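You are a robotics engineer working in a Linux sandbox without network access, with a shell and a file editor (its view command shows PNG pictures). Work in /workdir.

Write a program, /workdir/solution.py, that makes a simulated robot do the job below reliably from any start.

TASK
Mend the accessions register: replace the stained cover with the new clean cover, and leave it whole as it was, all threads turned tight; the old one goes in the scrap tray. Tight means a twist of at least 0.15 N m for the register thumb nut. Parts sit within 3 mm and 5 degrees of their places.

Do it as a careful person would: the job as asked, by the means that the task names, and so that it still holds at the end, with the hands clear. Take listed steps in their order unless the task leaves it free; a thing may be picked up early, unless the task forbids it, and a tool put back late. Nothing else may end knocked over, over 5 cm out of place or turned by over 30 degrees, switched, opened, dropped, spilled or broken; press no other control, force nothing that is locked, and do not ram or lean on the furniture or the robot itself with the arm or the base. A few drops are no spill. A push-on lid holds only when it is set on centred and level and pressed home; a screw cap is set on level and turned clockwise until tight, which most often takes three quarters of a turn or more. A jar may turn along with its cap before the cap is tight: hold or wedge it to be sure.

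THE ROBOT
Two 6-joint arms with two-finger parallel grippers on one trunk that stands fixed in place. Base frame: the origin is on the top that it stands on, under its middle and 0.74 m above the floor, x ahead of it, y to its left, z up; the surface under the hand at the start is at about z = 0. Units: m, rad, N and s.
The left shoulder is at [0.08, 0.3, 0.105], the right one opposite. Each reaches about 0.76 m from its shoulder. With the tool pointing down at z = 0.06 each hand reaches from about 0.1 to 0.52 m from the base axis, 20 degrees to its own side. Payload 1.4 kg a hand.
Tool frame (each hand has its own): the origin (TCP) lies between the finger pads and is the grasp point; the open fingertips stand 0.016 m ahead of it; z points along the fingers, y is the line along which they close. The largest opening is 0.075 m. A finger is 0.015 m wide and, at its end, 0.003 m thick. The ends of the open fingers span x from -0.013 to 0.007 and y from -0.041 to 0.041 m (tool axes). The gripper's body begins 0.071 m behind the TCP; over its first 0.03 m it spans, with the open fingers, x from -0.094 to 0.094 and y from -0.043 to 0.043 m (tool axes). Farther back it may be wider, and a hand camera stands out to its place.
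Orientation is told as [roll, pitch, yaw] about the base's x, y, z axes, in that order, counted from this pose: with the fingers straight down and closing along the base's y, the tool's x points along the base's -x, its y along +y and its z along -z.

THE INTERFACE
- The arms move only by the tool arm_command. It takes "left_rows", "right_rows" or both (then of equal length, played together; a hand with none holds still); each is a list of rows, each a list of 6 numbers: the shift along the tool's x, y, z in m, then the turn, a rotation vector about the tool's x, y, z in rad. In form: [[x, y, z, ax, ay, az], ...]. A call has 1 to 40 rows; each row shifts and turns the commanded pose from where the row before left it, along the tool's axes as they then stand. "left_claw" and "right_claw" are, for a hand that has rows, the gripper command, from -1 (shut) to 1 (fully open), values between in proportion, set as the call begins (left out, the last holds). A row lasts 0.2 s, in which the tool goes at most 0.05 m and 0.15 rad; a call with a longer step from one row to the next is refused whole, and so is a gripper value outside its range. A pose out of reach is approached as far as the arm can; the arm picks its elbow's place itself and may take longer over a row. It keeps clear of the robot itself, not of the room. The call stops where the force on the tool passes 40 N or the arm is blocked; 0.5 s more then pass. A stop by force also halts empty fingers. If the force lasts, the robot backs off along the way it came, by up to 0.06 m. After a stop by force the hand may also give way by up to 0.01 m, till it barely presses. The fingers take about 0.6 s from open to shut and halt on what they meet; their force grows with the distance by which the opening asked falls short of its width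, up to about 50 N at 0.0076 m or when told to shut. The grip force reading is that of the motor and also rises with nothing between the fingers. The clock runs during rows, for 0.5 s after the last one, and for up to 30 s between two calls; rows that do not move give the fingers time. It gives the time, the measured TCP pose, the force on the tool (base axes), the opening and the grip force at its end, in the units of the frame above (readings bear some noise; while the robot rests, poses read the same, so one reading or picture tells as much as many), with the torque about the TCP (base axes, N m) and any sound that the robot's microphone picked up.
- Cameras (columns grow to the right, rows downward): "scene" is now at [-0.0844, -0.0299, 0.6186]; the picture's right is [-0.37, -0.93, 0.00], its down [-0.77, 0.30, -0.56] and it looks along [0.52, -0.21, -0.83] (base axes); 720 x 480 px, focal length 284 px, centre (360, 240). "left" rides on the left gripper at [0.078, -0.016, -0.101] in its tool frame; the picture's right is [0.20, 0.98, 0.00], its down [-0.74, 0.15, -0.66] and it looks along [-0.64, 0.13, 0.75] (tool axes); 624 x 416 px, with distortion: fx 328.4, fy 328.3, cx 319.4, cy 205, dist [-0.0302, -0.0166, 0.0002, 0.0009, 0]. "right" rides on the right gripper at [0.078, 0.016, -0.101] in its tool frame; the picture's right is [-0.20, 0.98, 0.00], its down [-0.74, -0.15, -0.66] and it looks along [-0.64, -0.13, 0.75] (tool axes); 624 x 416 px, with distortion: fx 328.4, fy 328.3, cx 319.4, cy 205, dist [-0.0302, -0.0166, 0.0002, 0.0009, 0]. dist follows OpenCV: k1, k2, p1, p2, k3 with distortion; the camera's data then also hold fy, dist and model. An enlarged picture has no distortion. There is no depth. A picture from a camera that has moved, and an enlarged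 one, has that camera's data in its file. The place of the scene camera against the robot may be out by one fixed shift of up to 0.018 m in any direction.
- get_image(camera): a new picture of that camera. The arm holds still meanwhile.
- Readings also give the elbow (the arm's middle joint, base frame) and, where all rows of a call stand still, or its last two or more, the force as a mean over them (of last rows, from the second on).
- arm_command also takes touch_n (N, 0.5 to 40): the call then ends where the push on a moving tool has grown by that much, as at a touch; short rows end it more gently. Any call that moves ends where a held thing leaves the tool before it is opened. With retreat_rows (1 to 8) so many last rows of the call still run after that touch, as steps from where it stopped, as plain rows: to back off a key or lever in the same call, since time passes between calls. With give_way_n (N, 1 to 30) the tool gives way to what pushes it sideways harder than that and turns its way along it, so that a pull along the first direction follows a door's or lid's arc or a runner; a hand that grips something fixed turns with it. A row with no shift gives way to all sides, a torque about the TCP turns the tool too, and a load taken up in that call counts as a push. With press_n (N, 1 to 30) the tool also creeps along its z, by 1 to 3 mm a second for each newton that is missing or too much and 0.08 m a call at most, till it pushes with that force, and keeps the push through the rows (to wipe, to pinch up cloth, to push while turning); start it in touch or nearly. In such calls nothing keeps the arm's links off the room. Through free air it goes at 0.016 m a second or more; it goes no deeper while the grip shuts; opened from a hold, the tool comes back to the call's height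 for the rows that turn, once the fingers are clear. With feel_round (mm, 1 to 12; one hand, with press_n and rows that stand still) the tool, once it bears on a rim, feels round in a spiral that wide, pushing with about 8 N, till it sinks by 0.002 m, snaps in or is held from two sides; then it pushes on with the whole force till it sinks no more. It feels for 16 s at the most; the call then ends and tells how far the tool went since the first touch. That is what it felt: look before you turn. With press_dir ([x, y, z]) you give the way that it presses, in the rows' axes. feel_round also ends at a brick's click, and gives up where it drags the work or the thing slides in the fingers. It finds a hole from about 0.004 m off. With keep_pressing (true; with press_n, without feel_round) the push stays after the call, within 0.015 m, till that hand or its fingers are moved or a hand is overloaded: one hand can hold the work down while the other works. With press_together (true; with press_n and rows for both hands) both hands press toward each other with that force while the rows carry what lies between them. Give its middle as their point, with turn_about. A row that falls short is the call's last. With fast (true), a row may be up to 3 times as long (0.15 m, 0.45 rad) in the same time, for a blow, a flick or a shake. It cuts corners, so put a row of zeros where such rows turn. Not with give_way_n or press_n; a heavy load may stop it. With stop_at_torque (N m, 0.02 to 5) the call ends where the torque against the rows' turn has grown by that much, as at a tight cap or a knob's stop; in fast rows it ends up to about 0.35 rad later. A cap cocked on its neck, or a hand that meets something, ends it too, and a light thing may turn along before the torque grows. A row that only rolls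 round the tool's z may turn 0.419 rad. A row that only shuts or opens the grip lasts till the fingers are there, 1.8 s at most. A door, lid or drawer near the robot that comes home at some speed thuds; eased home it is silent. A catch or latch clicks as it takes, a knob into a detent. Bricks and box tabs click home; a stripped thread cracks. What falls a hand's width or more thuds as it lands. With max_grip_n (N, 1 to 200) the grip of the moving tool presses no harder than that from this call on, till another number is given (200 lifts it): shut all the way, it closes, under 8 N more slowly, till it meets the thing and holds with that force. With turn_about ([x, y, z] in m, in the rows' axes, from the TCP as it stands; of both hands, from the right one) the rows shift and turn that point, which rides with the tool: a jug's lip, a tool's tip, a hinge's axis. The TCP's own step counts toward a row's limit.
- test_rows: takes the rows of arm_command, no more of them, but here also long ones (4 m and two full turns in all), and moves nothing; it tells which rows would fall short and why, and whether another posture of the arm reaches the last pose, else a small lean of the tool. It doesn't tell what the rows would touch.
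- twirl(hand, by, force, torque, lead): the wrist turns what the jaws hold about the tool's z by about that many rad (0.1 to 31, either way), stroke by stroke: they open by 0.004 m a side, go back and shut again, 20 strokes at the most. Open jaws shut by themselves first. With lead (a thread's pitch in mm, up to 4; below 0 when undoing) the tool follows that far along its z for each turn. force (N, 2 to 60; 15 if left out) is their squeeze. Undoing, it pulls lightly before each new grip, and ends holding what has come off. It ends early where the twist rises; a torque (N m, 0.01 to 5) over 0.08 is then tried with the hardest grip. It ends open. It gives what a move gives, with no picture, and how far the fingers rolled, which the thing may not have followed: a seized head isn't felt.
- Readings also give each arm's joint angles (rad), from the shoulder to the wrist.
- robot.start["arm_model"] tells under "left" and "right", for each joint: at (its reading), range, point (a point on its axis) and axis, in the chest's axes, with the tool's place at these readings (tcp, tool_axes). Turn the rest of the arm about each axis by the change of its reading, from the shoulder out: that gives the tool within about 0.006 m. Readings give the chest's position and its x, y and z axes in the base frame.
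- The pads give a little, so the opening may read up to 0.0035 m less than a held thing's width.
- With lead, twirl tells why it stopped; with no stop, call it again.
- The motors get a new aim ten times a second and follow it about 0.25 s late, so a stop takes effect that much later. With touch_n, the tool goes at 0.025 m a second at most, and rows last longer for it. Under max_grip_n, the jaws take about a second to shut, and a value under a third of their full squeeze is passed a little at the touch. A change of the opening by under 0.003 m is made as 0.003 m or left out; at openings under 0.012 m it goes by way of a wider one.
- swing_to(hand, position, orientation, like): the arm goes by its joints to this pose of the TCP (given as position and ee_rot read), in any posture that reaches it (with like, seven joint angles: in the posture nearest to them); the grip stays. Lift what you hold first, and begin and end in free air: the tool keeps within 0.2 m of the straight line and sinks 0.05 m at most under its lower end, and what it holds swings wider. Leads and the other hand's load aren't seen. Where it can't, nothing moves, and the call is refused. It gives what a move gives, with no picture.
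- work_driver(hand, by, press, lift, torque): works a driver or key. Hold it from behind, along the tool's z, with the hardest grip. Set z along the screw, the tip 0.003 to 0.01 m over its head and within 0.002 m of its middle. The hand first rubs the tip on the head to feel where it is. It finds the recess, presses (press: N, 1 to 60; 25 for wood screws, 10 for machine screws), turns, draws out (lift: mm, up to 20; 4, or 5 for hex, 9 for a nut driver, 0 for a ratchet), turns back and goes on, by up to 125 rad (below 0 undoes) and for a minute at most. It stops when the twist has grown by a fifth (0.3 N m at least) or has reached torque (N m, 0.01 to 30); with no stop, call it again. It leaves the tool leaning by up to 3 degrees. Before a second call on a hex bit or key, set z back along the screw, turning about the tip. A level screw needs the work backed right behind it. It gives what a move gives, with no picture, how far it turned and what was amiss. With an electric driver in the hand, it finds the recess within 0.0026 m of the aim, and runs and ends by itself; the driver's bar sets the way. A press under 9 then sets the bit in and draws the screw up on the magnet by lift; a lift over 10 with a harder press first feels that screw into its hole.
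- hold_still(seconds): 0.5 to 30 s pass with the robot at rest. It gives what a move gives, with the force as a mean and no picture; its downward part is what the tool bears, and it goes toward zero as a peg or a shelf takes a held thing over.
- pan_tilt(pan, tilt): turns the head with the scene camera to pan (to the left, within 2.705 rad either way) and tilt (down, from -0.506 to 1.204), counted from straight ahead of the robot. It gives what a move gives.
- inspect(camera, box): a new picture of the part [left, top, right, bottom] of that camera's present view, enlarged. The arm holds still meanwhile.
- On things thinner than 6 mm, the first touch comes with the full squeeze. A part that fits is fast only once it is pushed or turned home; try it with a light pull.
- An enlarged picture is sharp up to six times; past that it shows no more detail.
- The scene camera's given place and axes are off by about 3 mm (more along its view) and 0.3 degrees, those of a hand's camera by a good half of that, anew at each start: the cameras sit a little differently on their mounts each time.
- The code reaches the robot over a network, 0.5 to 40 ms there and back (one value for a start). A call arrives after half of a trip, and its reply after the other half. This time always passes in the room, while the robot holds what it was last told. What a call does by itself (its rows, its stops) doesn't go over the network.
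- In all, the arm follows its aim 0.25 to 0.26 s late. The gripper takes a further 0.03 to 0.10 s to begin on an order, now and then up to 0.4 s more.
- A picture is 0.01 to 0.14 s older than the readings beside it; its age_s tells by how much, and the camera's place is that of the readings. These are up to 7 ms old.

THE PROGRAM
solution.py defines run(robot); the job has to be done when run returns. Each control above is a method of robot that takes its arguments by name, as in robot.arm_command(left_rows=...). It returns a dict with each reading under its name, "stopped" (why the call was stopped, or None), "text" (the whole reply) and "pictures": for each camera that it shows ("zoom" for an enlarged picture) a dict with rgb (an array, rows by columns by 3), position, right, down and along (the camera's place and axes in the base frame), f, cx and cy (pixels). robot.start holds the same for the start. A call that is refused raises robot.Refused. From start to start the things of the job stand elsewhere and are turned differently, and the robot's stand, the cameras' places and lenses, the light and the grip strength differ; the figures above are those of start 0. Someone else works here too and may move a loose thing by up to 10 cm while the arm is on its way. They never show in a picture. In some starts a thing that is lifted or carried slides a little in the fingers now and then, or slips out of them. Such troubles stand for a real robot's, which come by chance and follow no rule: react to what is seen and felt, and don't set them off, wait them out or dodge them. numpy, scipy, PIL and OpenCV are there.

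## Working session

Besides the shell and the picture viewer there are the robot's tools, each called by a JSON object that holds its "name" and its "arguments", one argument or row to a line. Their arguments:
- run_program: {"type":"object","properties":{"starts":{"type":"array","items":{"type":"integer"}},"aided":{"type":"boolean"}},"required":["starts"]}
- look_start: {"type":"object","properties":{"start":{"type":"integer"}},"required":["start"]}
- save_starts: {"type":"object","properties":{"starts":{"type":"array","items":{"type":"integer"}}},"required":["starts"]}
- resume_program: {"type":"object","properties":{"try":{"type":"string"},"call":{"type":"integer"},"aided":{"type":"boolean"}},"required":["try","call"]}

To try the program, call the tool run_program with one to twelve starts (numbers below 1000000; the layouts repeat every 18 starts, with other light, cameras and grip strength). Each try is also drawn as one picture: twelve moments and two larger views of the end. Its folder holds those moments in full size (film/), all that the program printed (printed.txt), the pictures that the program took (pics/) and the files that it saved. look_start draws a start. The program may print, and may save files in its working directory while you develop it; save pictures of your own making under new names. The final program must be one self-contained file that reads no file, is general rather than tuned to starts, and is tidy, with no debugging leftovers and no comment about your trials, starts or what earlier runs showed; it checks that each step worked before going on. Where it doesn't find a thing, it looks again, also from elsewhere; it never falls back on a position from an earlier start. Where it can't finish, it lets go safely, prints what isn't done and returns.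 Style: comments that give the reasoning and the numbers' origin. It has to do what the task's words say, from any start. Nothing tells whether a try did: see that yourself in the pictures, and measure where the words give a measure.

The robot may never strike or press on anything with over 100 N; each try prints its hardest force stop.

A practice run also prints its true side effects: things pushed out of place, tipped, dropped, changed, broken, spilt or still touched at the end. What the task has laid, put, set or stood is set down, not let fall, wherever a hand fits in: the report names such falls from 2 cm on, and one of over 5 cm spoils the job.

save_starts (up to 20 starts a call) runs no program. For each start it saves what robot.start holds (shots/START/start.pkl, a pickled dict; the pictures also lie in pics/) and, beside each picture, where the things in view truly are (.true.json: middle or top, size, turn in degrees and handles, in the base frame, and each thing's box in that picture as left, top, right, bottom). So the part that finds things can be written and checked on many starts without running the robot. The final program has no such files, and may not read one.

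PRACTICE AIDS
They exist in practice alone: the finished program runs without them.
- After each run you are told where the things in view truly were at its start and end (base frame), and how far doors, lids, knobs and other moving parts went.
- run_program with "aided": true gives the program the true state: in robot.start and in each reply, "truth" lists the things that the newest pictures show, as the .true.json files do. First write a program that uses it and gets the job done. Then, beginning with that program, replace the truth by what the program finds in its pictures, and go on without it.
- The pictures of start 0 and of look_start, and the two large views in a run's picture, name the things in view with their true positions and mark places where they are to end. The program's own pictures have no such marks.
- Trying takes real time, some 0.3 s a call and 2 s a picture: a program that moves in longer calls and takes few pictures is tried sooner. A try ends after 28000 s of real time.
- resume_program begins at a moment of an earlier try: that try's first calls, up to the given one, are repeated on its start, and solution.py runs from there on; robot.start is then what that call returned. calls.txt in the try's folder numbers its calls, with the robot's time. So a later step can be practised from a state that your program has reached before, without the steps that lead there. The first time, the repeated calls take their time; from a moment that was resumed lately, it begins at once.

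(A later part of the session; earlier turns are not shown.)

```bash
cd /workdir && sed -n 1,330p src/p6_job.py
```

```text
# ------------------------------------------------------------------------------------- the job

ATTEMPTS = 6             # at each step
OPENING = 0.052          # about a nut or the bar: 12 mm of play to either side
TIGHT = 0.38             # N m as read: up to 0.12 of it is the wrist's friction; the pads slip near 0.55
SEAT_STIFFNESS = 0.26    # N m more for each rad that a nut is turned past its seat
PEEP = 0.04              # a cover held this far along the pages lets the camera see a post behind it
BETWEEN_HOLES = np.array([BAR_X, 0, 0])
# The tool about a nut: tips at the knurl's foot, nut in the pads' middle.
NUT_GRIP = pointing_down((NUT_HUB + FINGERTIP) * UP, 0) @ pose((0.002, 0, 0))
# A post's cone catches a hole from 1.2 mm off, so tries 1.7 mm apart leave no gaps.
SEARCH = np.vstack([np.zeros((1, 3)), ring(0 * UP, 0.0017, 6)[[0, 3, 1, 4, 2, 5]], np.zeros((1, 3)),
                    ring(0 * UP, 0.0032, 12)])


def bar_grips():
    """Ways to take a cover across its bar, tips 2 mm over the board, each with a cost.

    Tilting the hand along the bar, or taking it off its middle, lengthens the reach.
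    """
    for yaw, tilt, along in itertools.product((np.pi / 2, -np.pi / 2), (0, 0.15, -0.15, 0.3, -0.3, 0.45, -0.45),
                                              (0, 0.018, -0.018, 0.032, -0.032)):
        if tilt * along * yaw >= 0:
            tips = pointing_down((BAR_X, along, BOARD + 0.002), yaw) @ pose(rotation=spin((0, tilt, 0)))
            yield tips @ pose((0.002, 0, -FINGERTIP)), abs(tilt) + 15 * abs(along)


class Job(Bench):

    def __init__(self, robot):
        super().__init__(robot)
        self.worker = self.holder = None      # the arm that turns the nuts, and the other one
        self.holding = False
        self.missed = []                      # tool poses at which taking a cover has failed

    def find_things(self):
        self.survey([self.register, self.old, self.new, self.tray])
        self.room.add(Overhead(self.head, 0), [self.register, self.new, self.tray])
        # The nuts go to the arm that is nearer to the bar, or that the bar faces.
        bar = place(self.register.pose, POSTS.mean(0))
        self.worker = min(self.arms, key=lambda arm: norm(bar - arm.base) + self.register.pose[1, 0] * arm.base[1])
        self.holder = self.worker.other

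    def posts_near_first(self):
        return np.argsort(norm(place(self.register.pose, POSTS) - self.worker.base, axis=1))

    # ---- holding the register

    def hold_pose(self):
        """Shut fingertips on the cover's free end, leaning just enough to leave the other hand its room."""
        arm, register = self.holder, self.register.pose
        sweep, radii = self.worker.body(np.vstack([self.arc(post, np.linspace(0, 1, 9)) for post in (0, 1)]))
        sweep, radii = sweep.reshape(-1, 3), np.tile(radii, len(sweep)) + ARM_GAP
        turns = np.arange(12) * np.pi / 6
        goals, costs = [], []
        for y, lean, toward, yaw in itertools.product((0, 0.055, -0.055), (0.2, 0.4, 0.6, 0.8), turns, turns):
            axes = spin(lean * spin(toward * UP)[0]) @ spin(yaw * UP) @ FINGERS_DOWN
            goals.append(pose((0.085, y, BOARD), axes) @ pose((0.002, 0, -FINGERTIP)))
            costs.append(0.03 * lean + 0.1 * abs(y))
        goals, costs = np.array(goals), np.array(costs)
        angles, reached = arm.solve(register @ goals, margin=0.2)
        reached &= arm.solve(raised(register, 0.03) @ goals)[1]
        if not reached.any():
            raise Trouble('the second hand cannot reach the register')
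        goals, costs, angles = goals[reached], costs[reached], angles[reached]
        centres, own = arm.body(angles)
        apart = (cdist(centres.reshape(-1, 3), sweep) - radii).min(1).reshape(len(goals), -1) - own
        above = centres[:, -10:-4, 2] - own[-10:-4] - POST_TOP + SPACE        # wrist, body and camera
        room = np.min([apart.min(1), above.min(1), self.clearance(arm, angles)], axis=0)
        return goals[np.argmax(np.minimum(room, SPACE) - costs - 0.002 * abs(angles[:, WRIST_ROLL]))]

    def hold(self):
        """Press the register down with 12 N. It is so light that the turning hand would drag it."""
        arm, register = self.holder, self.register
        if self.holding and arm.reading('wrist_force')[2] > 7:
            return
        self.release()
        self.rest(self.worker)
        grip = self.hold_pose()
        arm.jaws(FULL_OPENING)
        spot = place(register.pose, (0.06, 0, 0.09))
        self.travel(arm, pointing_down(spot, bearing(spot - arm.base)))
        register.lies(register.pose, 0.005)
        self.look(arm, register, tries=20)
        arm.jaws(0, 20)
        self.travel(arm, raised(register.pose @ grip, 0.04))
        arm.settle(raised(register.pose @ grip, 0.012), within=0.003)
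        self.holding = True
        arm.line(raised(register.pose @ grip, -0.005), step=0.005, touching=True)
        # Each joint's spring is wound by the torque that the push needs.
        wind = arm.chain.jacobian(arm.angles, place(arm.read_pose, FINGERTIP * UP)).T @ (-12 * UP) / STIFFNESS
        goal = arm.angles + wind + np.clip(wind, -FRICTION, FRICTION)
        arm.send(arm.aim + eased(4)[:, None] * (goal - arm.aim))

    def release(self):
        if self.holding:
            arm, self.holding = self.holder, False
            arm.send(arm.aim + eased(4)[:, None] * (arm.angles - arm.aim))
            self.rise(arm)

    # ---- turning nuts

    def nut_foot(self, post):
        """The middle of a nut's underside on its post."""
        turns = THREAD_TURNS if self.turns_out[post] is None else self.turns_out[post]
        return place(self.register.pose, POSTS[post] + PITCH * np.clip(turns, 0, THREAD_TURNS) * UP)

    def arc_poses(self, post, shares):
        """Grips about a nut, from the wrist's clockwise end (share 0) to its other end (share 1)."""
        arm, foot = self.worker, self.nut_foot(post)
        grip = arm.grip if arm.load else NUT_GRIP
        yaws = bearing(foot - arm.base) + np.linspace(-2.2, 2.2, 111)
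        angles, reached = arm.solve_leaning([level(foot, yaw) @ grip for yaw in yaws], 0.3)
        yaws = yaws[reached & (abs(angles[:, WRIST_ROLL]) < arm.chain.high[WRIST_ROLL] - 0.07)]
        if len(yaws) < 60 or np.diff(yaws).max() > 0.05:
            raise Trouble('a thumb nut is out of reach')
        return np.array([level(foot, yaw) @ grip for yaw in yaws[0] + np.asarray(shares) * np.ptp(yaws)])

    def arc(self, post, shares, lift=0.0):
        poses = self.arc_poses(post, shares)
        poses[:, 2, 3] += lift
        angles, reached = self.worker.solve_leaning(poses, 0.4)
        return angles[reached]

    def share_now(self, post):
        ends = tool_yaw(self.arc_poses(post, (0, 0.5, 1)))
        return 0.5 + wrap(tool_yaw(self.worker.tool) - ends[1]) / ((ends[2] - ends[0]) % (2 * np.pi))

    def viewing_grip(self, post):
        """The grip, in the register's frame, at which the hand is upright and its camera faces the cover."""
        shares = np.linspace(0.2, 0.8, 13)
        poses = self.arc_poses(post, shares)
        upright = self.worker.solve(raised(poses, 0.012), margin=0.08)[1]
        grips = inv(self.register.pose) @ poses
        facing = grips[:, :2, 0] @ POSTS[post, :2] / norm(POSTS[post, :2])
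        return grips[np.argmax(3 * upright + facing - 2 * abs(shares - 0.5))]

    def reach_nut(self, post):
        self.hold()
        self.register.lies(self.register.pose, 0.003)
        self.approach(self.worker, self.register, self.viewing_grip(post), OPENING)

    def swing_round(self, post, share, lift, **options):
        """Take the hand along its arc to that share; a second time if the first is cut short."""
        for _ in range(2):
            start = self.share_now(post)
            steps = eased(int((14 if options.get('fast') else 36) * abs(share - start)) + 2)
            if self.worker.follow(self.arc(post, start + steps * (share - start), lift(steps)), **options):
                return
        if abs(self.share_now(post) - share) > 0.05:
            raise Trouble('the hand was stopped as it turned')

    def wind_back(self, post, share):
        """Open the jaws and swing them round the nut, 4 mm higher on the way so as not to scrape the bar."""
        arm = self.worker
        self.swing_round(post, share, lambda steps: 0.004 * np.sin(np.pi * steps), opening=OPENING, wait=1, fast=True)
        # The register creeps a little with each stroke. Not every view shows enough of it.
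        arm.measure(self.register, arm.picture())
        arm.settle(self.arc_poses(post, [share])[0], within=0.003)

    def grip_nut(self, force):
        self.worker.jaws(0, force)
        if not 2 * NUT_RADIUS - 0.004 < self.worker.width < 2 * NUT_RADIUS + 0.003:
            raise Trouble('the jaws missed a thumb nut')

    def stroke(self, post, share, fast=False):
        """Turn the gripped nut till the wrist is at that share of its arc."""
        arm = self.worker
        before = tool_yaw(arm.tool) - bearing(self.nut_foot(post) - arm.base)
        self.swing_round(post, share, lambda steps: 0, touching=True, fast=fast)
        after = tool_yaw(arm.tool) - bearing(self.nut_foot(post) - arm.base)
        self.turns_out[post] += (wrap(after) - wrap(before)) / (2 * np.pi)

    def comes_off(self):
        """Pull the gripped nut up by 12 mm. The register may come along, so the camera tells if it stays behind."""
        arm, register = self.worker, self.register
        start, lying = arm.tool, register.pose
        arm.line(raised(start, 0.012), step=0.004, lean=0.3, touching=True)
        if arm.width < 0.018:
            raise Trouble('a thumb nut has slipped')
        register.lies(lying, 0.002, tilt=0.04)
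        seen = arm.measure(register, self.view_of(arm, register, lying), tries=10)
        risen = (inv(register.pose) @ arm.tool - inv(lying) @ start)[2, 3]
        register.lies(lying, 0.002)
        # Unseen, the arm's own yielding must tell: the register's weight holds it back by 5 mm or more.
        if risen > (0.004 if seen else 0.008):
            return True
        arm.line(start, step=0.004, lean=0.3, touching=True)
        return False

    def unscrew(self, post):
        """Ends with the free nut in the jaws."""
        arm = self.worker
        while self.turns_out[post] < 3 * THREAD_TURNS:
            self.wind_back(post, 0)
            self.grip_nut(30)
            self.stroke(post, 1, fast=True)
            if self.turns_out[post] > THREAD_TURNS and self.comes_off():
                self.turns_out[post] = None
                arm.load, arm.held = self.nuts[post], inv(NUT_GRIP @ pose(arm.error[arm.SEAT]) @ arm.mount)
                self.lift(arm)
                # Turned back here, where that is known to clear the other arm.
                height = arm.load_pose[2, 3] - self.nut_foot(post)[2]
                self.swing_round(post, 0.5, lambda steps: height)
                self.check_load(arm)
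                return
        raise Trouble('a thumb nut does not come off')

    @property
    def twist(self):
        """How hard the nut resists a clockwise turn."""
        return self.worker.reading('moment')[2]

    def tighten(self, post):
        """Turn the gripped nut on in small steps till it is tight, with a new grip where the arc ends."""
        step = 0.08
        self.grip_nut(50)
        while self.turns_out[post] > -THREAD_TURNS:
            # The whole arc is about 4 rad.
            if self.share_now(post) < step / 4:
                self.wind_back(post, 1)
                self.grip_nut(50)
                step = 0.08
            self.stroke(post, self.share_now(post) - step / 4)
            if self.twist > TIGHT:
                return
            step = np.clip((TIGHT - self.twist) / SEAT_STIFFNESS, 0.1, 0.8)
        raise Trouble('a thumb nut does not get tight')

    def screw_down(self, post):
        """Run a nut down in quick strokes till it resists or the next one could reach its seat; then tighten it."""
        while self.turns_out[post] > 0.8 and self.twist < 0.2:
            self.wind_back(post, 1)
            self.grip_nut(30)
            self.stroke(post, 0, fast=True)
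        self.tighten(post)
        if self.turns_out[post] > THREAD_TURNS / 2:
            self.unscrew(post)
            raise Trouble('a thumb nut was tight before it was down')
        self.turns_out[post] = 0.0

    def leave_nut(self):
        self.worker.jaws(OPENING)
        self.rise(self.worker)

    # ---- moving nuts

    def loose_nuts(self):
        return [nut for nut, turns in zip(self.nuts, self.turns_out) if turns is None and nut is not self.worker.load]

    def parking_place(self):
        """The nearest bit of table with room for the hand, and by preference one that is seen to be bare."""
        arm, overhead = self.worker, Overhead(self.scene(), 0)
        taken = binary_opening(overhead.seen & ~overhead.wood) | ~self.room.table
        free = np.min([thing.distance(GRID) for thing in (self.register, self.new, self.tray, *self.loose_nuts())]
                      + [CELL * distance_transform_edt(~taken) + 0.01], axis=0)
        radius = norm(GRID - arm.base[:2], axis=2)
        fits = (free > 0.045) & (radius > 0.19) & (radius < 0.4)
        spots = np.insert(GRID[fits][::5], 2, 0, axis=1)
        grips = np.array([level(spot, bearing(spot - arm.base)) for spot in spots]).reshape(-1, 4, 4) @ NUT_GRIP
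        angles, reached = arm.solve(grips)
        if not reached.any():
            raise Trouble('there is no room to put a nut down')
        unseen = distance_transform_edt(overhead.seen)[cells(spots)] * CELL < 0.02
        room = np.minimum(self.clearance(arm, angles), 1.5 * SPACE)
        return grips[np.argmin(norm(spots - arm.tool[:3, 3], axis=1) + 0.1 * unseen - 10 * room + ~reached)]

    def park_nut(self):
        arm, nut = self.worker, self.worker.load
        goal = self.parking_place() @ inv(NUT_GRIP)
        self.carry(arm, goal)
        self.put_down(arm, goal, OPENING)
        self.look(arm, nut, tries=20)

    def pick_nut(self, nut):
        """The hand is turned about the nut only as far as it must be to give the fingers room."""
        arm, foot = self.worker, nut.pose[:3, 3]
        turns = np.linspace(-1.6, 1.6, 9)
        frames = np.array([level(foot, bearing(foot - arm.base) + turn) for turn in turns])
        angles, reached = arm.solve_leaning(frames @ NUT_GRIP, 0.3)
        fingers = foot + frames[:, None, :3, 1] * [[-0.03], [0.03]]
        beside = [thing for thing in (self.register, self.old, self.new, self.tray, *self.loose_nuts())
                  if thing.distance(foot) > 0]
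        room = np.min([arm.own_room(angles)] + [thing.distance(fingers).min(1) for thing in beside], axis=0)
        nut.pose = frames[np.argmax(np.minimum(room, 0.015) - 0.001 * abs(turns) - ~reached)]
        nut.doubt, nut.witness = np.maximum(nut.doubt, [0.003, 0.003, 0, 0, 0, 0]), None
        self.approach(arm, nut, NUT_GRIP, OPENING)
        self.take(arm, nut, 2 * NUT_RADIUS, 50)
        self.lift(arm)

    def clear_nuts_away(self):
        """Put on the table any loose nut that has come to lie on something else."""
        for nut in self.loose_nuts():
            if nut.pose[2, 3] > 0.002:
                self.pick_nut(nut)
                self.park_nut()

    def take_nuts_off(self):
        for post in self.posts_near_first():
            if self.turns_out[post] is not None:
                self.reach_nut(post)
                self.unscrew(post)
                self.park_nut()

    def start_nut(self, post):
        """Set the nut in the jaws on its post and turn it till its thread holds."""
        arm, register = self.worker, self.register
        sunk = self.viewing_grip(post) @ inv(arm.grip)
        on_tip = level((*POSTS[post, :2], POST_TOP - PAGES_TOP), heading(sunk))
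        self.carry(arm, register.pose @ on_tip)
        register.lies(register.pose, 0.003)
        for offset in SEARCH:
            self.look(arm, register, tries=20)
            arm.settle(raised(register.pose @ on_tip @ pose(offset), 0.005) @ arm.grip)
            for _ in range(3):
                self.look(arm, register, tries=3)
                if arm.take_aim(register.pose @ on_tip @ pose(offset), 0 * UP):
                    break
            self.turns_out[post] = THREAD_TURNS
            arm.dip(register.pose @ on_tip, 0 * UP, POST_CONE + 0.003)
            # Once the nut is over the cone, 0.1 rad clockwise makes its thread bite.
            arm.turn_load(-0.3)
            self.look(arm, register, tries=3)
            if not self.comes_off():
                arm.load = None
                self.stroke(post, 0)
                return
            self.turns_out[post] = None
            self.lift(arm)
            self.carry(arm, register.pose @ on_tip)
```

```bash
cd /workdir && sed -n 330,630p src/p6_job.py
```

```text
            self.carry(arm, register.pose @ on_tip)
        raise Trouble('a thumb nut does not go on its post')

    def put_nuts_on(self):
        """The far one first, so that no nut is carried over the other."""
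        for post in self.posts_near_first()[::-1]:
            if self.turns_out[post] is None:
                self.hold()
                self.pick_nut(self.nuts[post])
                self.start_nut(post)
            elif self.turns_out[post] != 0:
                self.reach_nut(post)
            else:
                continue
            self.screw_down(post)
            self.leave_nut()

    def tighten_in_turn(self):
        """Each nut squeezes the pages and so slackens the other: go on till one needs hardly any more."""
        for post in np.tile(self.posts_near_first()[::-1], 2):
            self.reach_nut(post)
            self.turns_out[post] = 0.0
            self.tighten(post)
            self.leave_nut()
            if -self.turns_out[post] * 2 * np.pi * SEAT_STIFFNESS < 0.08:
                break

    # ---- moving covers

    def grip_costs(self, arm, covers):
        """For each cover pose and each grip, the cost of working there; infinite if out of reach."""
        grips, costs = map(np.array, zip(*bar_grips()))
        lifted = covers.copy()
        lifted[:, 2, 3] = np.maximum(self.carrying_height(self.new, covers), covers[:, 2, 3] + 0.015)
        angles, reached = arm.solve((lifted[:, None] @ grips).reshape(-1, 4, 4), margin=0.07)
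        result = np.full(len(reached), np.inf)
        which = np.flatnonzero(reached)
        if len(which):
            low, reached = arm.solve(covers[which // len(grips)] @ grips[which % len(grips)], margin=0.07)
            own_room = arm.own_room(low)
            cramped = np.maximum(SPACE - np.minimum(self.clearance(arm, angles[which]), own_room + 0.005), 0)
            result[which] = np.where(reached & (own_room > 0.004), costs[which % len(grips)] + 25 * cramped, np.inf)
        return result.reshape(len(covers), -1)

    def on_pages(self):
        """Shifted by 0.08 m, a cover is clear of the posts and its middle still 0.02 m within the pages' end."""
        return [self.register.pose @ pose((shift, 0, 0)) for shift in (0.06, 0.08)]

    def stopovers(self, cover):
        """Poses at which a cover can be laid down for a new grip: on bare table, or on the bare pages."""
        steps = np.arange(-0.16, 0.161, 0.04)
        poses = np.array([level((*(cover.pose[:2, 3] + (x, y)), 0), yaw)
                          for x in steps for y in steps for yaw in np.arange(16) * np.pi / 8])
        rims = COVER_RIM @ poses[:, :3, :3].swapaxes(1, 2) + poses[:, None, :3, 3]
        fits = self.room.table[cells(rims)].all(1) & (self.room.clearance(rims).min(1) > 0.02)
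        for thing in (self.register, self.tray, self.old, self.new):
            if thing is not cover:
                fits &= thing.distance(rims).min(1) > 0.025
        keep_off = [(nut.pose[:3, 3], 0.04) for nut in self.loose_nuts()]
        for point, space in keep_off + [(POLE[0], 0.07)] + [(arm.base, 0.11) for arm in self.arms]:
            local = ((point - poses[:, :3, 3])[:, None] @ poses[:, :3, :3])[:, 0]
            fits &= outside(local, *COVER_SIZE) > space
        return np.array([*poses[fits], *self.on_pages()])

    def plan(self, cover, goals):
        """The arm, grip and pose for a cover's next move to one of the goals, and whether it is the last.

        A goal is a row of poses that one grip must reach.
        """
        grips = np.array([grip for grip, _ in bar_grips()])
        shunned = sum(0.5 * (abs(cover.pose @ grips - tool) < 0.02).all((1, 2)) for tool in self.missed)
        here = {arm: self.grip_costs(arm, cover.pose[None])[0] + shunned for arm in self.arms}
        there = {arm: np.array([self.grip_costs(arm, goal).max(0) for goal in goals]) for arm in self.arms}
        arm = min(self.arms, key=lambda arm: (here[arm] + there[arm]).min())
        costs = here[arm] + there[arm]
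        goal, grip = np.unravel_index(costs.argmin(), costs.shape)
        best, least = (arm, grips[grip], goals[goal, 0], True), costs.min()
        # Laying the cover down on the way is worth it only to avoid a very awkward grip.
        if least > 1.5:
            stops = self.stopovers(cover)
            at_stop = {arm: self.grip_costs(arm, stops) for arm in self.arms}
            onward = np.min([(at_stop[arm] + there[arm].min(0)).min(1) for arm in self.arms], axis=0)
            onward += 1 + np.array([norm(gap(cover.pose, stop) * [2, 2, 0, 0, 0, 0.2]) for stop in stops])
            for arm in self.arms:
                costs = here[arm] + at_stop[arm] + onward[:, None]
                stop, grip = np.unravel_index(costs.argmin(), costs.shape)
                if costs.min() < least:
                    best, least = (arm, grips[grip], stops[stop], False), costs.min()
        return best if least < np.inf else None

    def pick_cover(self, arm, cover, grip):
        self.rest(arm.other)
        # On the register, the pages hide the edges of the board.
        cover.edges = register_edges if cover.pose[2, 3] > 0.015 else cover_edges
        cover.doubt, cover.witness = np.maximum(cover.doubt, [0.005, 0.005, 0, 0, 0, 0.03]), None
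        self.approach(arm, cover, grip, OPENING)
        self.take(arm, cover, 2 * BAR_HALF, 50)
        if cover is self.top:
            self.register.lies(level((*cover.pose[:2, 3], PAGES_TOP), heading(cover.pose)), 0.003)
            cover.pose = self.on_pages()[0]        # where to lay it if it has to be put back
            self.bind(None)
        self.lift(arm)
        cover.edges = cover_edges
        self.check_load(arm)

    def bring(self, cover, goals):
        """Get a cover into a hand that can take it to one of the goals. Returns that arm and goal."""
        for _ in range(4):
            move = self.plan(cover, goals)
            if move is None:
                self.pull_nearer(cover)
                continue
            arm, grip, goal, last = move
            self.missed.append(cover.pose @ grip)
            self.pick_cover(arm, cover, grip)
            self.missed.pop()
            if last:
                return arm, goal
            self.carry(arm, goal)
            self.put_down(arm, goal, OPENING)
            self.rest(arm)
        raise Trouble(f'the {cover.name} cannot be brought to its place')

    def pull_nearer(self, cover):
        """Hook the fingers behind the bar of a cover that is too far to grip, and slide it toward its free end."""
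        arm = min(self.arms, key=lambda arm: norm(cover.pose[:3, 3] - arm.base))
        pulls = np.arange(0.04, 0.161, 0.02)
        costs = self.grip_costs(arm, np.array([cover.pose @ pose((pull, 0, 0)) for pull in pulls])).min(1)
        behind = pointing_down((-HALF_LENGTH - 0.018, 0, 0.004), np.pi)
        hooks = np.array([behind @ pose(rotation=spin((0, -tilt, 0))) @ pose(-FINGERTIP * UP)
                          for tilt in np.arange(0, 0.61, 0.1)])
        hooks = hooks[arm.solve_leaning(raised(cover.pose, 0.02) @ hooks, 0.06)[1]]
        if cover is self.top or not len(hooks) or costs.min() == np.inf:
            raise Trouble(f'the {cover.name} is out of reach')
        pull = pulls[np.argmin(costs + 5 * pulls)]
        self.rest(arm.other)
        self.approach(arm, cover, hooks[0], 0.04)
        # The leaning fingers meet the bar's top edge some 0.01 m before their tips would.
        arm.line(cover.pose @ pose((pull + 0.015, 0, 0)) @ hooks[0], step=0.008, lean=0.2, touching=True)
        cover.lies(cover.pose @ pose((pull + 0.005, 0, 0)), 0.008)
        arm.line(pose(-0.008 * cover.pose[:3, 0] + 0.008 * UP) @ arm.tool, step=0.008, lean=0.2)
        self.rise(arm)
        self.look(arm, cover, tries=20)

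    def over_posts(self):
        return np.array([[self.register.pose @ pose((PEEP, 0, 0)), self.register.pose]])

    def in_tray(self):
        """Shifted toward its free end, a cover leaves the outer finger room inside the rim."""
        return np.array([[self.tray.pose @ level(TRAY_FLOOR * UP, yaw) @ pose((0.006, 0, 0))] for yaw in (0, np.pi)])

    def draw_near_new_cover(self):
        """Done first, while no nuts lie in its way."""
        for _ in range(3):
            if self.plan(self.new, self.over_posts()):
                return
            self.pull_nearer(self.new)
        raise Trouble('the clean cover is out of reach')

    def old_cover_is_scrapped(self):
        """Flat, and within the tray's outline."""
        rim = place(self.old.pose, COVER_RIM)
        return self.top is not self.old and self.tray.distance(rim).max() < 0.002 and rim[:, 2].max() < 0.016

    def scrap_old_cover(self):
        self.release()
        self.survey([self.register, self.old, self.new, self.tray])
        if self.old_cover_is_scrapped():
            return
        arm, goal = self.bring(self.old, self.in_tray())
        for _ in range(3):
            self.carry(arm, goal)
            # The tray may have been moved meanwhile; its rim shows all round the cover.
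            self.scene()
            self.spot_tray()
            before, goal = goal, min(self.in_tray()[:, 0], key=lambda frame: abs(gap(goal, frame)[5]))
            if norm(gap(before, goal)[:2]) < 0.01:
                break
        self.put_down(arm, goal, 0.04)
        self.survey([self.register, self.old, self.new, self.tray])
        if not self.old_cover_is_scrapped():
            raise Trouble('the stained cover is not in the tray')

    def slide_down(self, arm):
        """Lower a cover whose holes have found the posts, 6 mm at a time: pushed harder, it binds on them."""
        for _ in range(10):
            middle = place(arm.load_pose, BETWEEN_HOLES)
            flat = level(middle, heading(arm.load_pose)) @ pose(-BETWEEN_HOLES)
            if middle[2] < PAGES_TOP + 0.004:
                self.register.lies(raised(flat, PAGES_TOP - middle[2]), 0.003)
                return True
            arm.jiggle(raised(flat, -0.006) @ arm.grip)
        return False

    def fit_new_cover(self):
        if self.top is self.new:
            return
        register = self.register
        arm, _ = self.bring(self.new, self.over_posts())
        for offset in SEARCH:
            self.carry(arm, self.over_posts()[0, 0])
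            register.lies(register.pose, 0.004)
            self.look(arm, register, tries=30)
            on_tips = raised(register.pose, POST_TOP - PAGES_TOP) @ pose(offset)
            arm.settle(raised(on_tips, 0.007) @ arm.grip)
            arm.take_aim(on_tips, BETWEEN_HOLES)
            arm.dip(on_tips, BETWEEN_HOLES, 0.008)
            self.check_load(arm)
            if place(arm.load_pose, BETWEEN_HOLES)[2] < POST_TOP - 0.0035 and self.slide_down(arm):
                self.put_down(arm, register.pose, OPENING)
                self.bind(self.new)
                self.look(arm, register, tries=20)
                return
            self.lift(arm)
        raise Trouble('the clean cover does not go on the posts')

    # ---- ending, and starting afresh

    def check_all(self):
        """With the hands folded away, see that all is where it belongs."""
        self.release()
        self.survey([self.register, self.old, self.tray])
        if not self.old_cover_is_scrapped():
            self.scrap_old_cover()

    def set_down(self, arm):
        """Put a load where it can safely lie; failing that, lower it on the spot till it touches."""
        try:
            self.check_load(arm)
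            self.lift(arm)
            if arm.load in self.nuts:
                self.park_nut()
            else:
                goal = arm.load.pose
                self.carry(arm, goal)
                self.put_down(arm, goal, OPENING)
        except Trouble:
            if arm.load and arm.width > 0.018:
                arm.line(raised(arm.tool, -arm.load_pose[2, 3]), step=0.004, lean=0.3, touching=True, touch_n=8)
            if arm.load:
                self.let_go(arm, OPENING)

    def free_hands(self):
        for arm in self.arms:
            if arm.load in self.nuts and self.turns_out[self.nuts.index(arm.load)] is not None:
                arm.load = None               # it may be on its thread
            if arm.load:
                self.set_down(arm)
            elif not (self.holding and arm is self.holder):
                if arm.width < OPENING - 0.005:
                    arm.jaws(OPENING)
                self.rise(arm)
        self.release()

    def start_afresh(self):
        """After a trouble: empty the hands and find everything anew."""
        self.free_hands()
        if self.worker:
            self.survey([self.register, self.old, self.new, self.tray, *self.nuts])
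            self.clear_nuts_away()

    def attempt(self, step):
        """Every step can be taken up again from wherever a trouble has left it."""
        for retry in range(ATTEMPTS):
            try:
                if retry:
                    self.start_afresh()
                step()
                return True
            except (Trouble, self.robot.Refused) as trouble:
                print(f'Trouble: {trouble}')
        return False


def run(robot):
    job = Job(robot)
    steps = [('finding the parts', job.find_things),
             ('getting the clean cover within reach', job.draw_near_new_cover),
             ('taking the thumb nuts off', job.take_nuts_off),
             ('laying the stained cover in the scrap tray', job.scrap_old_cover),
             ('fitting the clean cover', job.fit_new_cover),
             ('screwing the thumb nuts on', job.put_nuts_on),
             ('tightening them in turn', job.tighten_in_turn),
             ('the last check', job.check_all)]
    while steps and job.attempt(steps[0][1]):
        steps.pop(0)
    if not steps:
        print('The register is mended and the stained cover is in the scrap tray.')
        return
    try:
        job.free_hands()
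    except (Trouble, robot.Refused) as trouble:
        print(f'Trouble: {trouble}')
    print('Not done: ' + '; '.join(name for name, _ in steps) + '.')
```

```bash
cd /workdir && cat src/p1_head.py src/p2_fit.py
```

```text
"""Mend the accessions register: swap its stained cover for the clean one.

One hand holds the register down while the other unscrews the two thumb nuts and parks them
on the table. The stained cover is lifted off its posts and laid in the scrap tray, the clean
one is lowered onto the posts, and the nuts are screwed on again and turned tight.

The motors' readings are degrees off the truth, so each arm calibrates itself from its own
pictures of the covers, which are flat, level and of known size. The scene camera finds
things roughly; a hand's camera measures them again just before the hand takes hold.
"""
import itertools

import cv2
import numpy as np
from numpy.linalg import inv, norm
from scipy.linalg import block_diag
from scipy.ndimage import binary_closing, binary_fill_holes, binary_opening, distance_transform_edt, gaussian_filter1d
from scipy.spatial.distance import cdist
from scipy.spatial.transform import Rotation

# Sizes of the parts, measured in enlarged pictures. A cover's frame has its origin in the
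# middle of its underside; x runs from the black binding bar toward the free end.
HALF_LENGTH, HALF_WIDTH, BOARD = 0.105, 0.075, 0.003
BAR_X, BAR_HALF, BAR_TOP = -0.091, 0.014, 0.014
HOLE_Y, HOLE_RADIUS = 0.0423, 0.00365
GOLD_X, GOLD_Y = (-0.06485, 0.09375), 0.0639      # the printed gold frame
PAGE_X, PAGE_Y = (-0.1042, 0.1018), 0.0718        # the pages, in the frame of a cover bound on them
PAGES_TOP, POST_TOP = 0.022, 0.0453               # above the table
POST_RADIUS, TIP_RADIUS = 0.00283, 0.002
POST_CONE = 0.003                                 # a nut sinks this far before its thread bites
NUT_RADIUS, NUT_HEIGHT, NUT_HUB = 0.0122, 0.013, 0.0028
NUT_FACE, BORE_RADIUS = 0.0117, 0.00325
PITCH, THREAD_TURNS = 0.001, 6.0
TRAY_HALF, TRAY_FLOOR, TRAY_RIM = (0.125, 0.100), 0.004, 0.024
FINGERTIP = 0.016                                 # ahead of the TCP
FULL_OPENING = 0.075


class Trouble(Exception):
    """A step did not work out."""


# ---------------------------------------------------------------------------------- geometry

UP = np.array([0.0, 0.0, 1.0])
FINGERS_DOWN = np.diag([-1.0, 1.0, -1.0])


def spin(vector):
    return Rotation.from_rotvec(vector).as_matrix()


def unspin(matrix):
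    return Rotation.from_matrix(matrix).as_rotvec()


def pose(position=(0, 0, 0), rotation=np.eye(3)):
    result = np.eye(4)
    result[:3, :3], result[:3, 3] = rotation, position
    return result


def level(position, yaw):
    return pose(position, spin(yaw * UP))


def pointing_down(position, yaw):
    return pose(position, spin(yaw * UP) @ FINGERS_DOWN)


def raised(frame, height):
    return pose(height * UP) @ frame


def place(frame, points):
    return np.asarray(points, float) @ frame[:3, :3].T + frame[:3, 3]


def heading(frame):
    return np.arctan2(frame[1, 0], frame[0, 0])


def bearing(vector):
    return np.arctan2(vector[1], vector[0])


def tilt_of(frame):
    return np.arccos(min(abs(frame[2, 2]), 1))


def tool_yaw(frame):
    return np.arctan2(-frame[..., 0, 1], frame[..., 1, 1])


def wrap(angle):
    return (angle + np.pi) % (2 * np.pi) - np.pi


def gap(start, end):
    """Shift and turn from one pose to another, in the axes that both are given in."""
    return np.r_[end[:3, 3] - start[:3, 3], unspin(end[:3, :3] @ start[:3, :3].T)]


def nudged(frame, twist):
    return pose(frame[:3, 3] + twist[:3], spin(twist[3:]) @ frame[:3, :3])


def eased(count):
    """Shares of a path for that many rows, gentler at both ends so the soft arm doesn't swing."""
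    share = np.arange(1, count + 1) / count
    return share - 0.6 * np.sin(2 * np.pi * share) / (2 * np.pi)


def box_corners(x_span, y_span, z_span):
    return np.array(list(itertools.product(x_span, y_span, z_span)), float)


def ring(centre, radius, count=16):
    angle = np.arange(count) * 2 * np.pi / count
    return np.asarray(centre) + radius * np.c_[np.cos(angle), np.sin(angle), 0 * angle]


# --------------------------------------------------------------- fitting outlines to pictures

class View:
    """A picture with its camera's model."""

    def __init__(self, picture):
        self.image = picture['rgb'].astype(np.float32)
        self.size = np.array(self.image.shape[1::-1])
        axes = np.array([picture['right'], picture['down'], picture['along']]).T
        self.pose = pose(picture['position'], Rotation.from_matrix(axes).as_matrix())
        self.focal = np.array([picture['f'], picture.get('fy', picture['f'])])
        # The given centre counts from the picture's corner, OpenCV from a pixel's middle.
        self.centre = np.array([picture['cx'], picture['cy']]) - 0.5
        self.distortion = picture.get('dist')
        self.hidden = np.zeros(self.image.shape[:2], np.uint8)

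    def pixels(self, points):
        """Where points, given in the camera's frame, appear."""
        depth = np.maximum(points[..., 2], 1e-3)
        x, y = points[..., 0] / depth, points[..., 1] / depth
        if self.distortion is not None:
            k1, k2, p1, p2, k3 = self.distortion
            r2 = np.minimum(x * x + y * y, 2.0)       # the polynomial folds back far outside
            gain = 1 + r2 * (k1 + r2 * (k2 + r2 * k3))
            x, y = (x * gain + 2 * p1 * x * y + p2 * (r2 + 2 * x * x),
                    y * gain + p1 * (r2 + 2 * y * y) + 2 * p2 * x * y)
        return np.stack([x, y], -1) * self.focal + self.centre

    def box(self, point, width):
        """A part of the picture, that many pixels wide, about a point in the camera's frame."""
        size = np.array([width, width * 2 // 3])
        corner = np.clip(self.pixels(point) - size / 2, 0, self.size - size).astype(int)
        return np.r_[corner, corner + size].tolist()

    def hide(self, points):
        """Mark what lies behind a convex body, given in the camera's frame, as unseen."""
        outline = np.clip(self.pixels(points), -5000, 5000).astype(np.int32)
        cv2.fillConvexPoly(self.hidden, cv2.convexHull(outline), 1)

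    def hide_balls(self, centres, radii):
        """The same for balls, given in the base frame."""
        for centre, radius in zip(place(inv(self.pose), centres), radii):
            if centre[2] > radius:
                sight = Rotation.align_vectors([centre], [UP])[0].as_matrix()
                self.hide(place(pose(centre, sight), ring((0, 0, 0), radius)))

    def shows(self, pixels):
        inside = ((pixels > 3) & (pixels < self.size - 4)).all(-1)
        column, row = np.moveaxis(np.clip(pixels, 0, self.size - 1).astype(int), -1, 0)
        return inside & (self.hidden[row, column] == 0)

    def colours(self, pixels):
        pixels = pixels.astype(np.float32)
        return cv2.remap(self.image, pixels[..., 0], pixels[..., 1], cv2.INTER_LINEAR,
                         borderMode=cv2.BORDER_REPLICATE)


# Each kind of edge weighs red, green and blue so that the sum rises from inside to outside.
# Polished brass mirrors its surroundings, so on it any change of colour counts.
STEP, THIN_LINE, ANY_CHANGE = 0, 1, 2
GOLD_LINE = (0, 1, 0, THIN_LINE)
BOARD_EDGE = (-0.3, 1, -0.7, STEP)
BAR_EDGE = (1, 0, -0.3, STEP)
PAPER_EDGE = (0, 0, -1, STEP)
POST_EDGE = (0, 0, 1, STEP)
TO_DARKER = (-0.33, -0.33, -0.33, STEP)
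TO_BRIGHTER = (0.33, 0.33, 0.33, STEP)
BRASS_EDGE = (0, 0, 0, ANY_CHANGE)


def line(start, end, outward, kind, step=0.004):
    """Samples of a straight edge, each a row of point, direction, outward side and kind."""
    start, end = np.array(start, float), np.array(end, float)
    count = int(norm(end - start) / step)
    points = np.linspace(start, end, count + 2)[1:-1]
    return np.c_[points, np.tile(np.r_[(end - start) / norm(end - start), outward, kind], (count, 1))]


def circle(centre, radius, kind, count=20):
    outward = ring((0, 0, 0), 1, count)
    return np.c_[centre + radius * outward, np.cross(UP, outward), outward, np.tile(kind, (count, 1))]


def cover_edges(eye, on_register=False):
    """The edges of a cover that show from that eye, which is given in the cover's frame."""
    long, wide, inner = HALF_LENGTH, HALF_WIDTH, BAR_X + BAR_HALF
    edges = [line((x, -GOLD_Y, BOARD), (x, GOLD_Y, BOARD), (1, 0, 0), GOLD_LINE) for x in GOLD_X]
    for side in (-1, 1):
        y, outward, facing = side * wide, (0, side, 0), side * eye[1] > wide
        edges.append(line((GOLD_X[0], side * GOLD_Y, BOARD), (GOLD_X[1], side * GOLD_Y, BOARD),
                          outward, GOLD_LINE))
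        edges.append(line((-long, y, BAR_TOP), (inner, y, BAR_TOP), outward,
                          TO_DARKER if facing else BAR_EDGE, 0.003))
        # Where a side of the register faces the eye, its pages blur the board's outline.
        if not (facing and on_register):
            z = 0 if facing else BOARD
            edges.append(line((inner + 0.007, y, z), (long, y, z), outward, BOARD_EDGE))
        if not on_register:
            edges.append(circle(np.array([BAR_X, side * HOLE_Y, BAR_TOP]), HOLE_RADIUS, TO_BRIGHTER))
    if not (eye[0] > long and on_register):
        z = 0 if eye[0] > long else BOARD
        edges.append(line((long, -wide, z), (long, wide, z), (1, 0, 0), BOARD_EDGE))
    for x, foot, outward in ((-long, 0, -1), (inner, BOARD, 1)):
        facing = outward * (eye[0] - x) > 0
        edges.append(line((x, -wide, BAR_TOP), (x, wide, BAR_TOP), (outward, 0, 0),
                          TO_DARKER if facing else BAR_EDGE))
        if facing:
            edges.append(line((x, -wide, foot), (x, wide, foot), (outward, 0, 0), BAR_EDGE))
    return np.vstack(edges)


def register_edges(eye):
    return cover_edges(eye, on_register=True)


def page_edges(eye):
    """The bare register: the outline of its top page, and those of its posts and their tips."""
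    edges = [line((x, -PAGE_Y, 0), (x, PAGE_Y, 0), (outward, 0, 0), PAPER_EDGE, 0.003)
             for x, outward in zip(PAGE_X, (-1, 1))]
    for side in (-1, 1):
        y, foot = side * PAGE_Y, np.array([BAR_X, side * HOLE_Y, 0])
        tip, toward = foot + (POST_TOP - PAGES_TOP) * UP, (eye - foot) * [1, 1, 0] / norm((eye - foot)[:2])
        edges.append(line((PAGE_X[0], y, 0), (PAGE_X[1], y, 0), (0, side, 0), PAPER_EDGE, 0.003))
        edges.append(circle(tip, TIP_RADIUS, TO_DARKER))
        base = circle(foot, POST_RADIUS, POST_EDGE, 32)
        edges.append(base[base[:, 6:9] @ toward > 0.3])
        for outward in (np.cross(UP, toward), np.cross(toward, UP)):
            aside = POST_RADIUS * outward
            edges.append(line(foot + aside, tip + aside - POST_CONE * UP, outward, POST_EDGE, 0.002))
    return np.vstack(edges)


def nut_edges(eye):
    """The nut's top face, which ends at the roots of the knurl, its bore, and its near foot."""
    top = NUT_HEIGHT * UP
    foot = circle(NUT_HUB * UP, NUT_RADIUS, BRASS_EDGE, 48)
    facing = (foot[:, 6:8] * (eye - foot[:, :3])[:, :2]).sum(1) > 0.3 * norm(eye[:2])
    return np.vstack([circle(top, NUT_FACE, BRASS_EDGE, 48), circle(top, BORE_RADIUS, BRASS_EDGE, 32), foot[facing]])


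def find_edges(view, frame, edges, reach):
    """Seek each sample's edge across its direction, up to that many pixels to either side."""
    points = place(frame, edges[:, :3])
    pixels = view.pixels(points)
    along = view.pixels(place(frame, edges[:, :3] + 1e-4 * edges[:, 3:6])) - pixels
    along /= norm(along, axis=1)[:, None] + 1e-12
    across = np.c_[-along[:, 1], along[:, 0]]
    outward = ((view.pixels(place(frame, edges[:, :3] + 1e-4 * edges[:, 6:9])) - pixels) * across).sum(1)
    across *= np.sign(outward)[:, None]
    offsets = np.arange(-reach - 5, reach + 6)
    track = pixels[:, None] + offsets[:, None] * across[:, None]
    profile = np.mean([view.colours(track + shift * along[:, None]) for shift in (-1.5, 0, 1.5)], 0)
    # The square root evens out the grain between dark and bright places.
    profile = np.sqrt(profile + 4)
    signal = (profile * edges[:, None, 9:12]).sum(-1)
    half_line = max(1.0, 5 * np.median(abs(outward)))          # 0.5 mm, in pixels
    response = np.choose(edges[:, 12:].astype(int), [
        2.5 * gaussian_filter1d(signal, 1.0, order=1),
        -2 * half_line ** 2 * gaussian_filter1d(signal, half_line, order=2),
        2.5 * norm(gaussian_filter1d(profile, 1.2, axis=1, order=1), axis=-1)])[:, 4:-4]
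    before, here, after = response[:, :-2], response[:, 1:-1], response[:, 2:]
    score = np.where((here >= before) & (here > after), here, 0) * (1 - 0.5 * (offsets[5:-5] / reach) ** 2)
    best = np.arange(len(edges)), score.argmax(1)
    bend = np.minimum(before[best] - 2 * here[best] + after[best], -1e-9)
    shift = np.clip(best[1] - reach + 0.5 * (before[best] - after[best]) / bend, -reach, reach)
    found = pixels + shift[:, None] * across
    seen = (points[:, 2] > 0.02) & view.shows(pixels)
    return found, across, seen, seen & view.shows(found) & (score[best] > 0.45)


class Fit:
    """The pose in the camera's frame at which a model's edges lie best on a picture.

    The doubt is the covariance of the shift and turn away from the guess. It holds the fit
    wherever the visible edges don't, and tells how far to seek.
    """

    def __init__(self, view, model, guess, doubt, tries=1):
        starts = np.random.default_rng(0).multivariate_normal(np.zeros(6), doubt, tries)
        starts[0] = 0
        blur = np.sqrt(np.trace(doubt[:3, :3]) + 0.05 ** 2 * np.trace(doubt[3:, 3:]))
        widest = np.clip(1.5 * blur * view.focal[0] / norm(guess[:3, 3]), 5, 20)
        reaches = [reach for reach in (20, 14, 10, 7, 5, 3, 3) if reach <= widest]
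        results = [self.descend(view, model, guess, inv(doubt), twist, reaches) for twist in starts]
        _, self.twist, self.doubt, matched, seen = max(results, key=lambda result: result[0])
        self.pose = nudged(guess, self.twist)
        # Lengthwise and crosswise edges must both agree, or a thing that has been pushed along
        # one of its sides would pass.
        self.matched = len(matched)
        self.share = min(np.sum(abs(matched[:, 3 + axis]) > 0.7) / max(np.sum(abs(seen[:, 3 + axis]) > 0.7), 16)
                         for axis in (0, 1))
        self.convincing = self.matched >= 35 and self.share > 0.4

    @staticmethod
    def descend(view, model, guess, prior, twist, reaches):
        for reach in reaches:
            frame = nudged(guess, twist)
            edges = model(inv(frame)[:3, 3])
            found, across, seen, sharp = find_edges(view, frame, edges, reach)
            found, across = found[sharp], across[sharp]
            for step in range(5):
                frame = nudged(guess, twist)
                points = place(frame, edges[sharp, :3])
                miss = ((view.pixels(points) - found) * across).sum(1)
                slope = across * view.focal / points[:, 2:]
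                slope = np.c_[slope, -(slope * points[:, :2]).sum(1) / points[:, 2]]
                jacobian = np.c_[slope, np.cross(points - frame[:3, 3], slope)]
                # Stray edges fade out as the scale shrinks. Neighbouring samples share their
                # errors, so three of them count as one.
                scale = max(0.6 * reach / (1 + 0.6 * step), 0.7)
                weight = 1 / (3 * scale ** 2 * (1 + (miss / scale) ** 2) ** 2)
                certainty = jacobian.T @ (jacobian * weight[:, None]) + prior
                twist = twist - np.linalg.solve(certainty, jacobian.T @ (weight * miss) + prior @ twist)
        merit = np.sum(1 / (1 + miss ** 2)) - twist @ prior @ twist
        return merit, twist, inv(certainty), edges[sharp][abs(miss) < 1.5], edges[seen]
```

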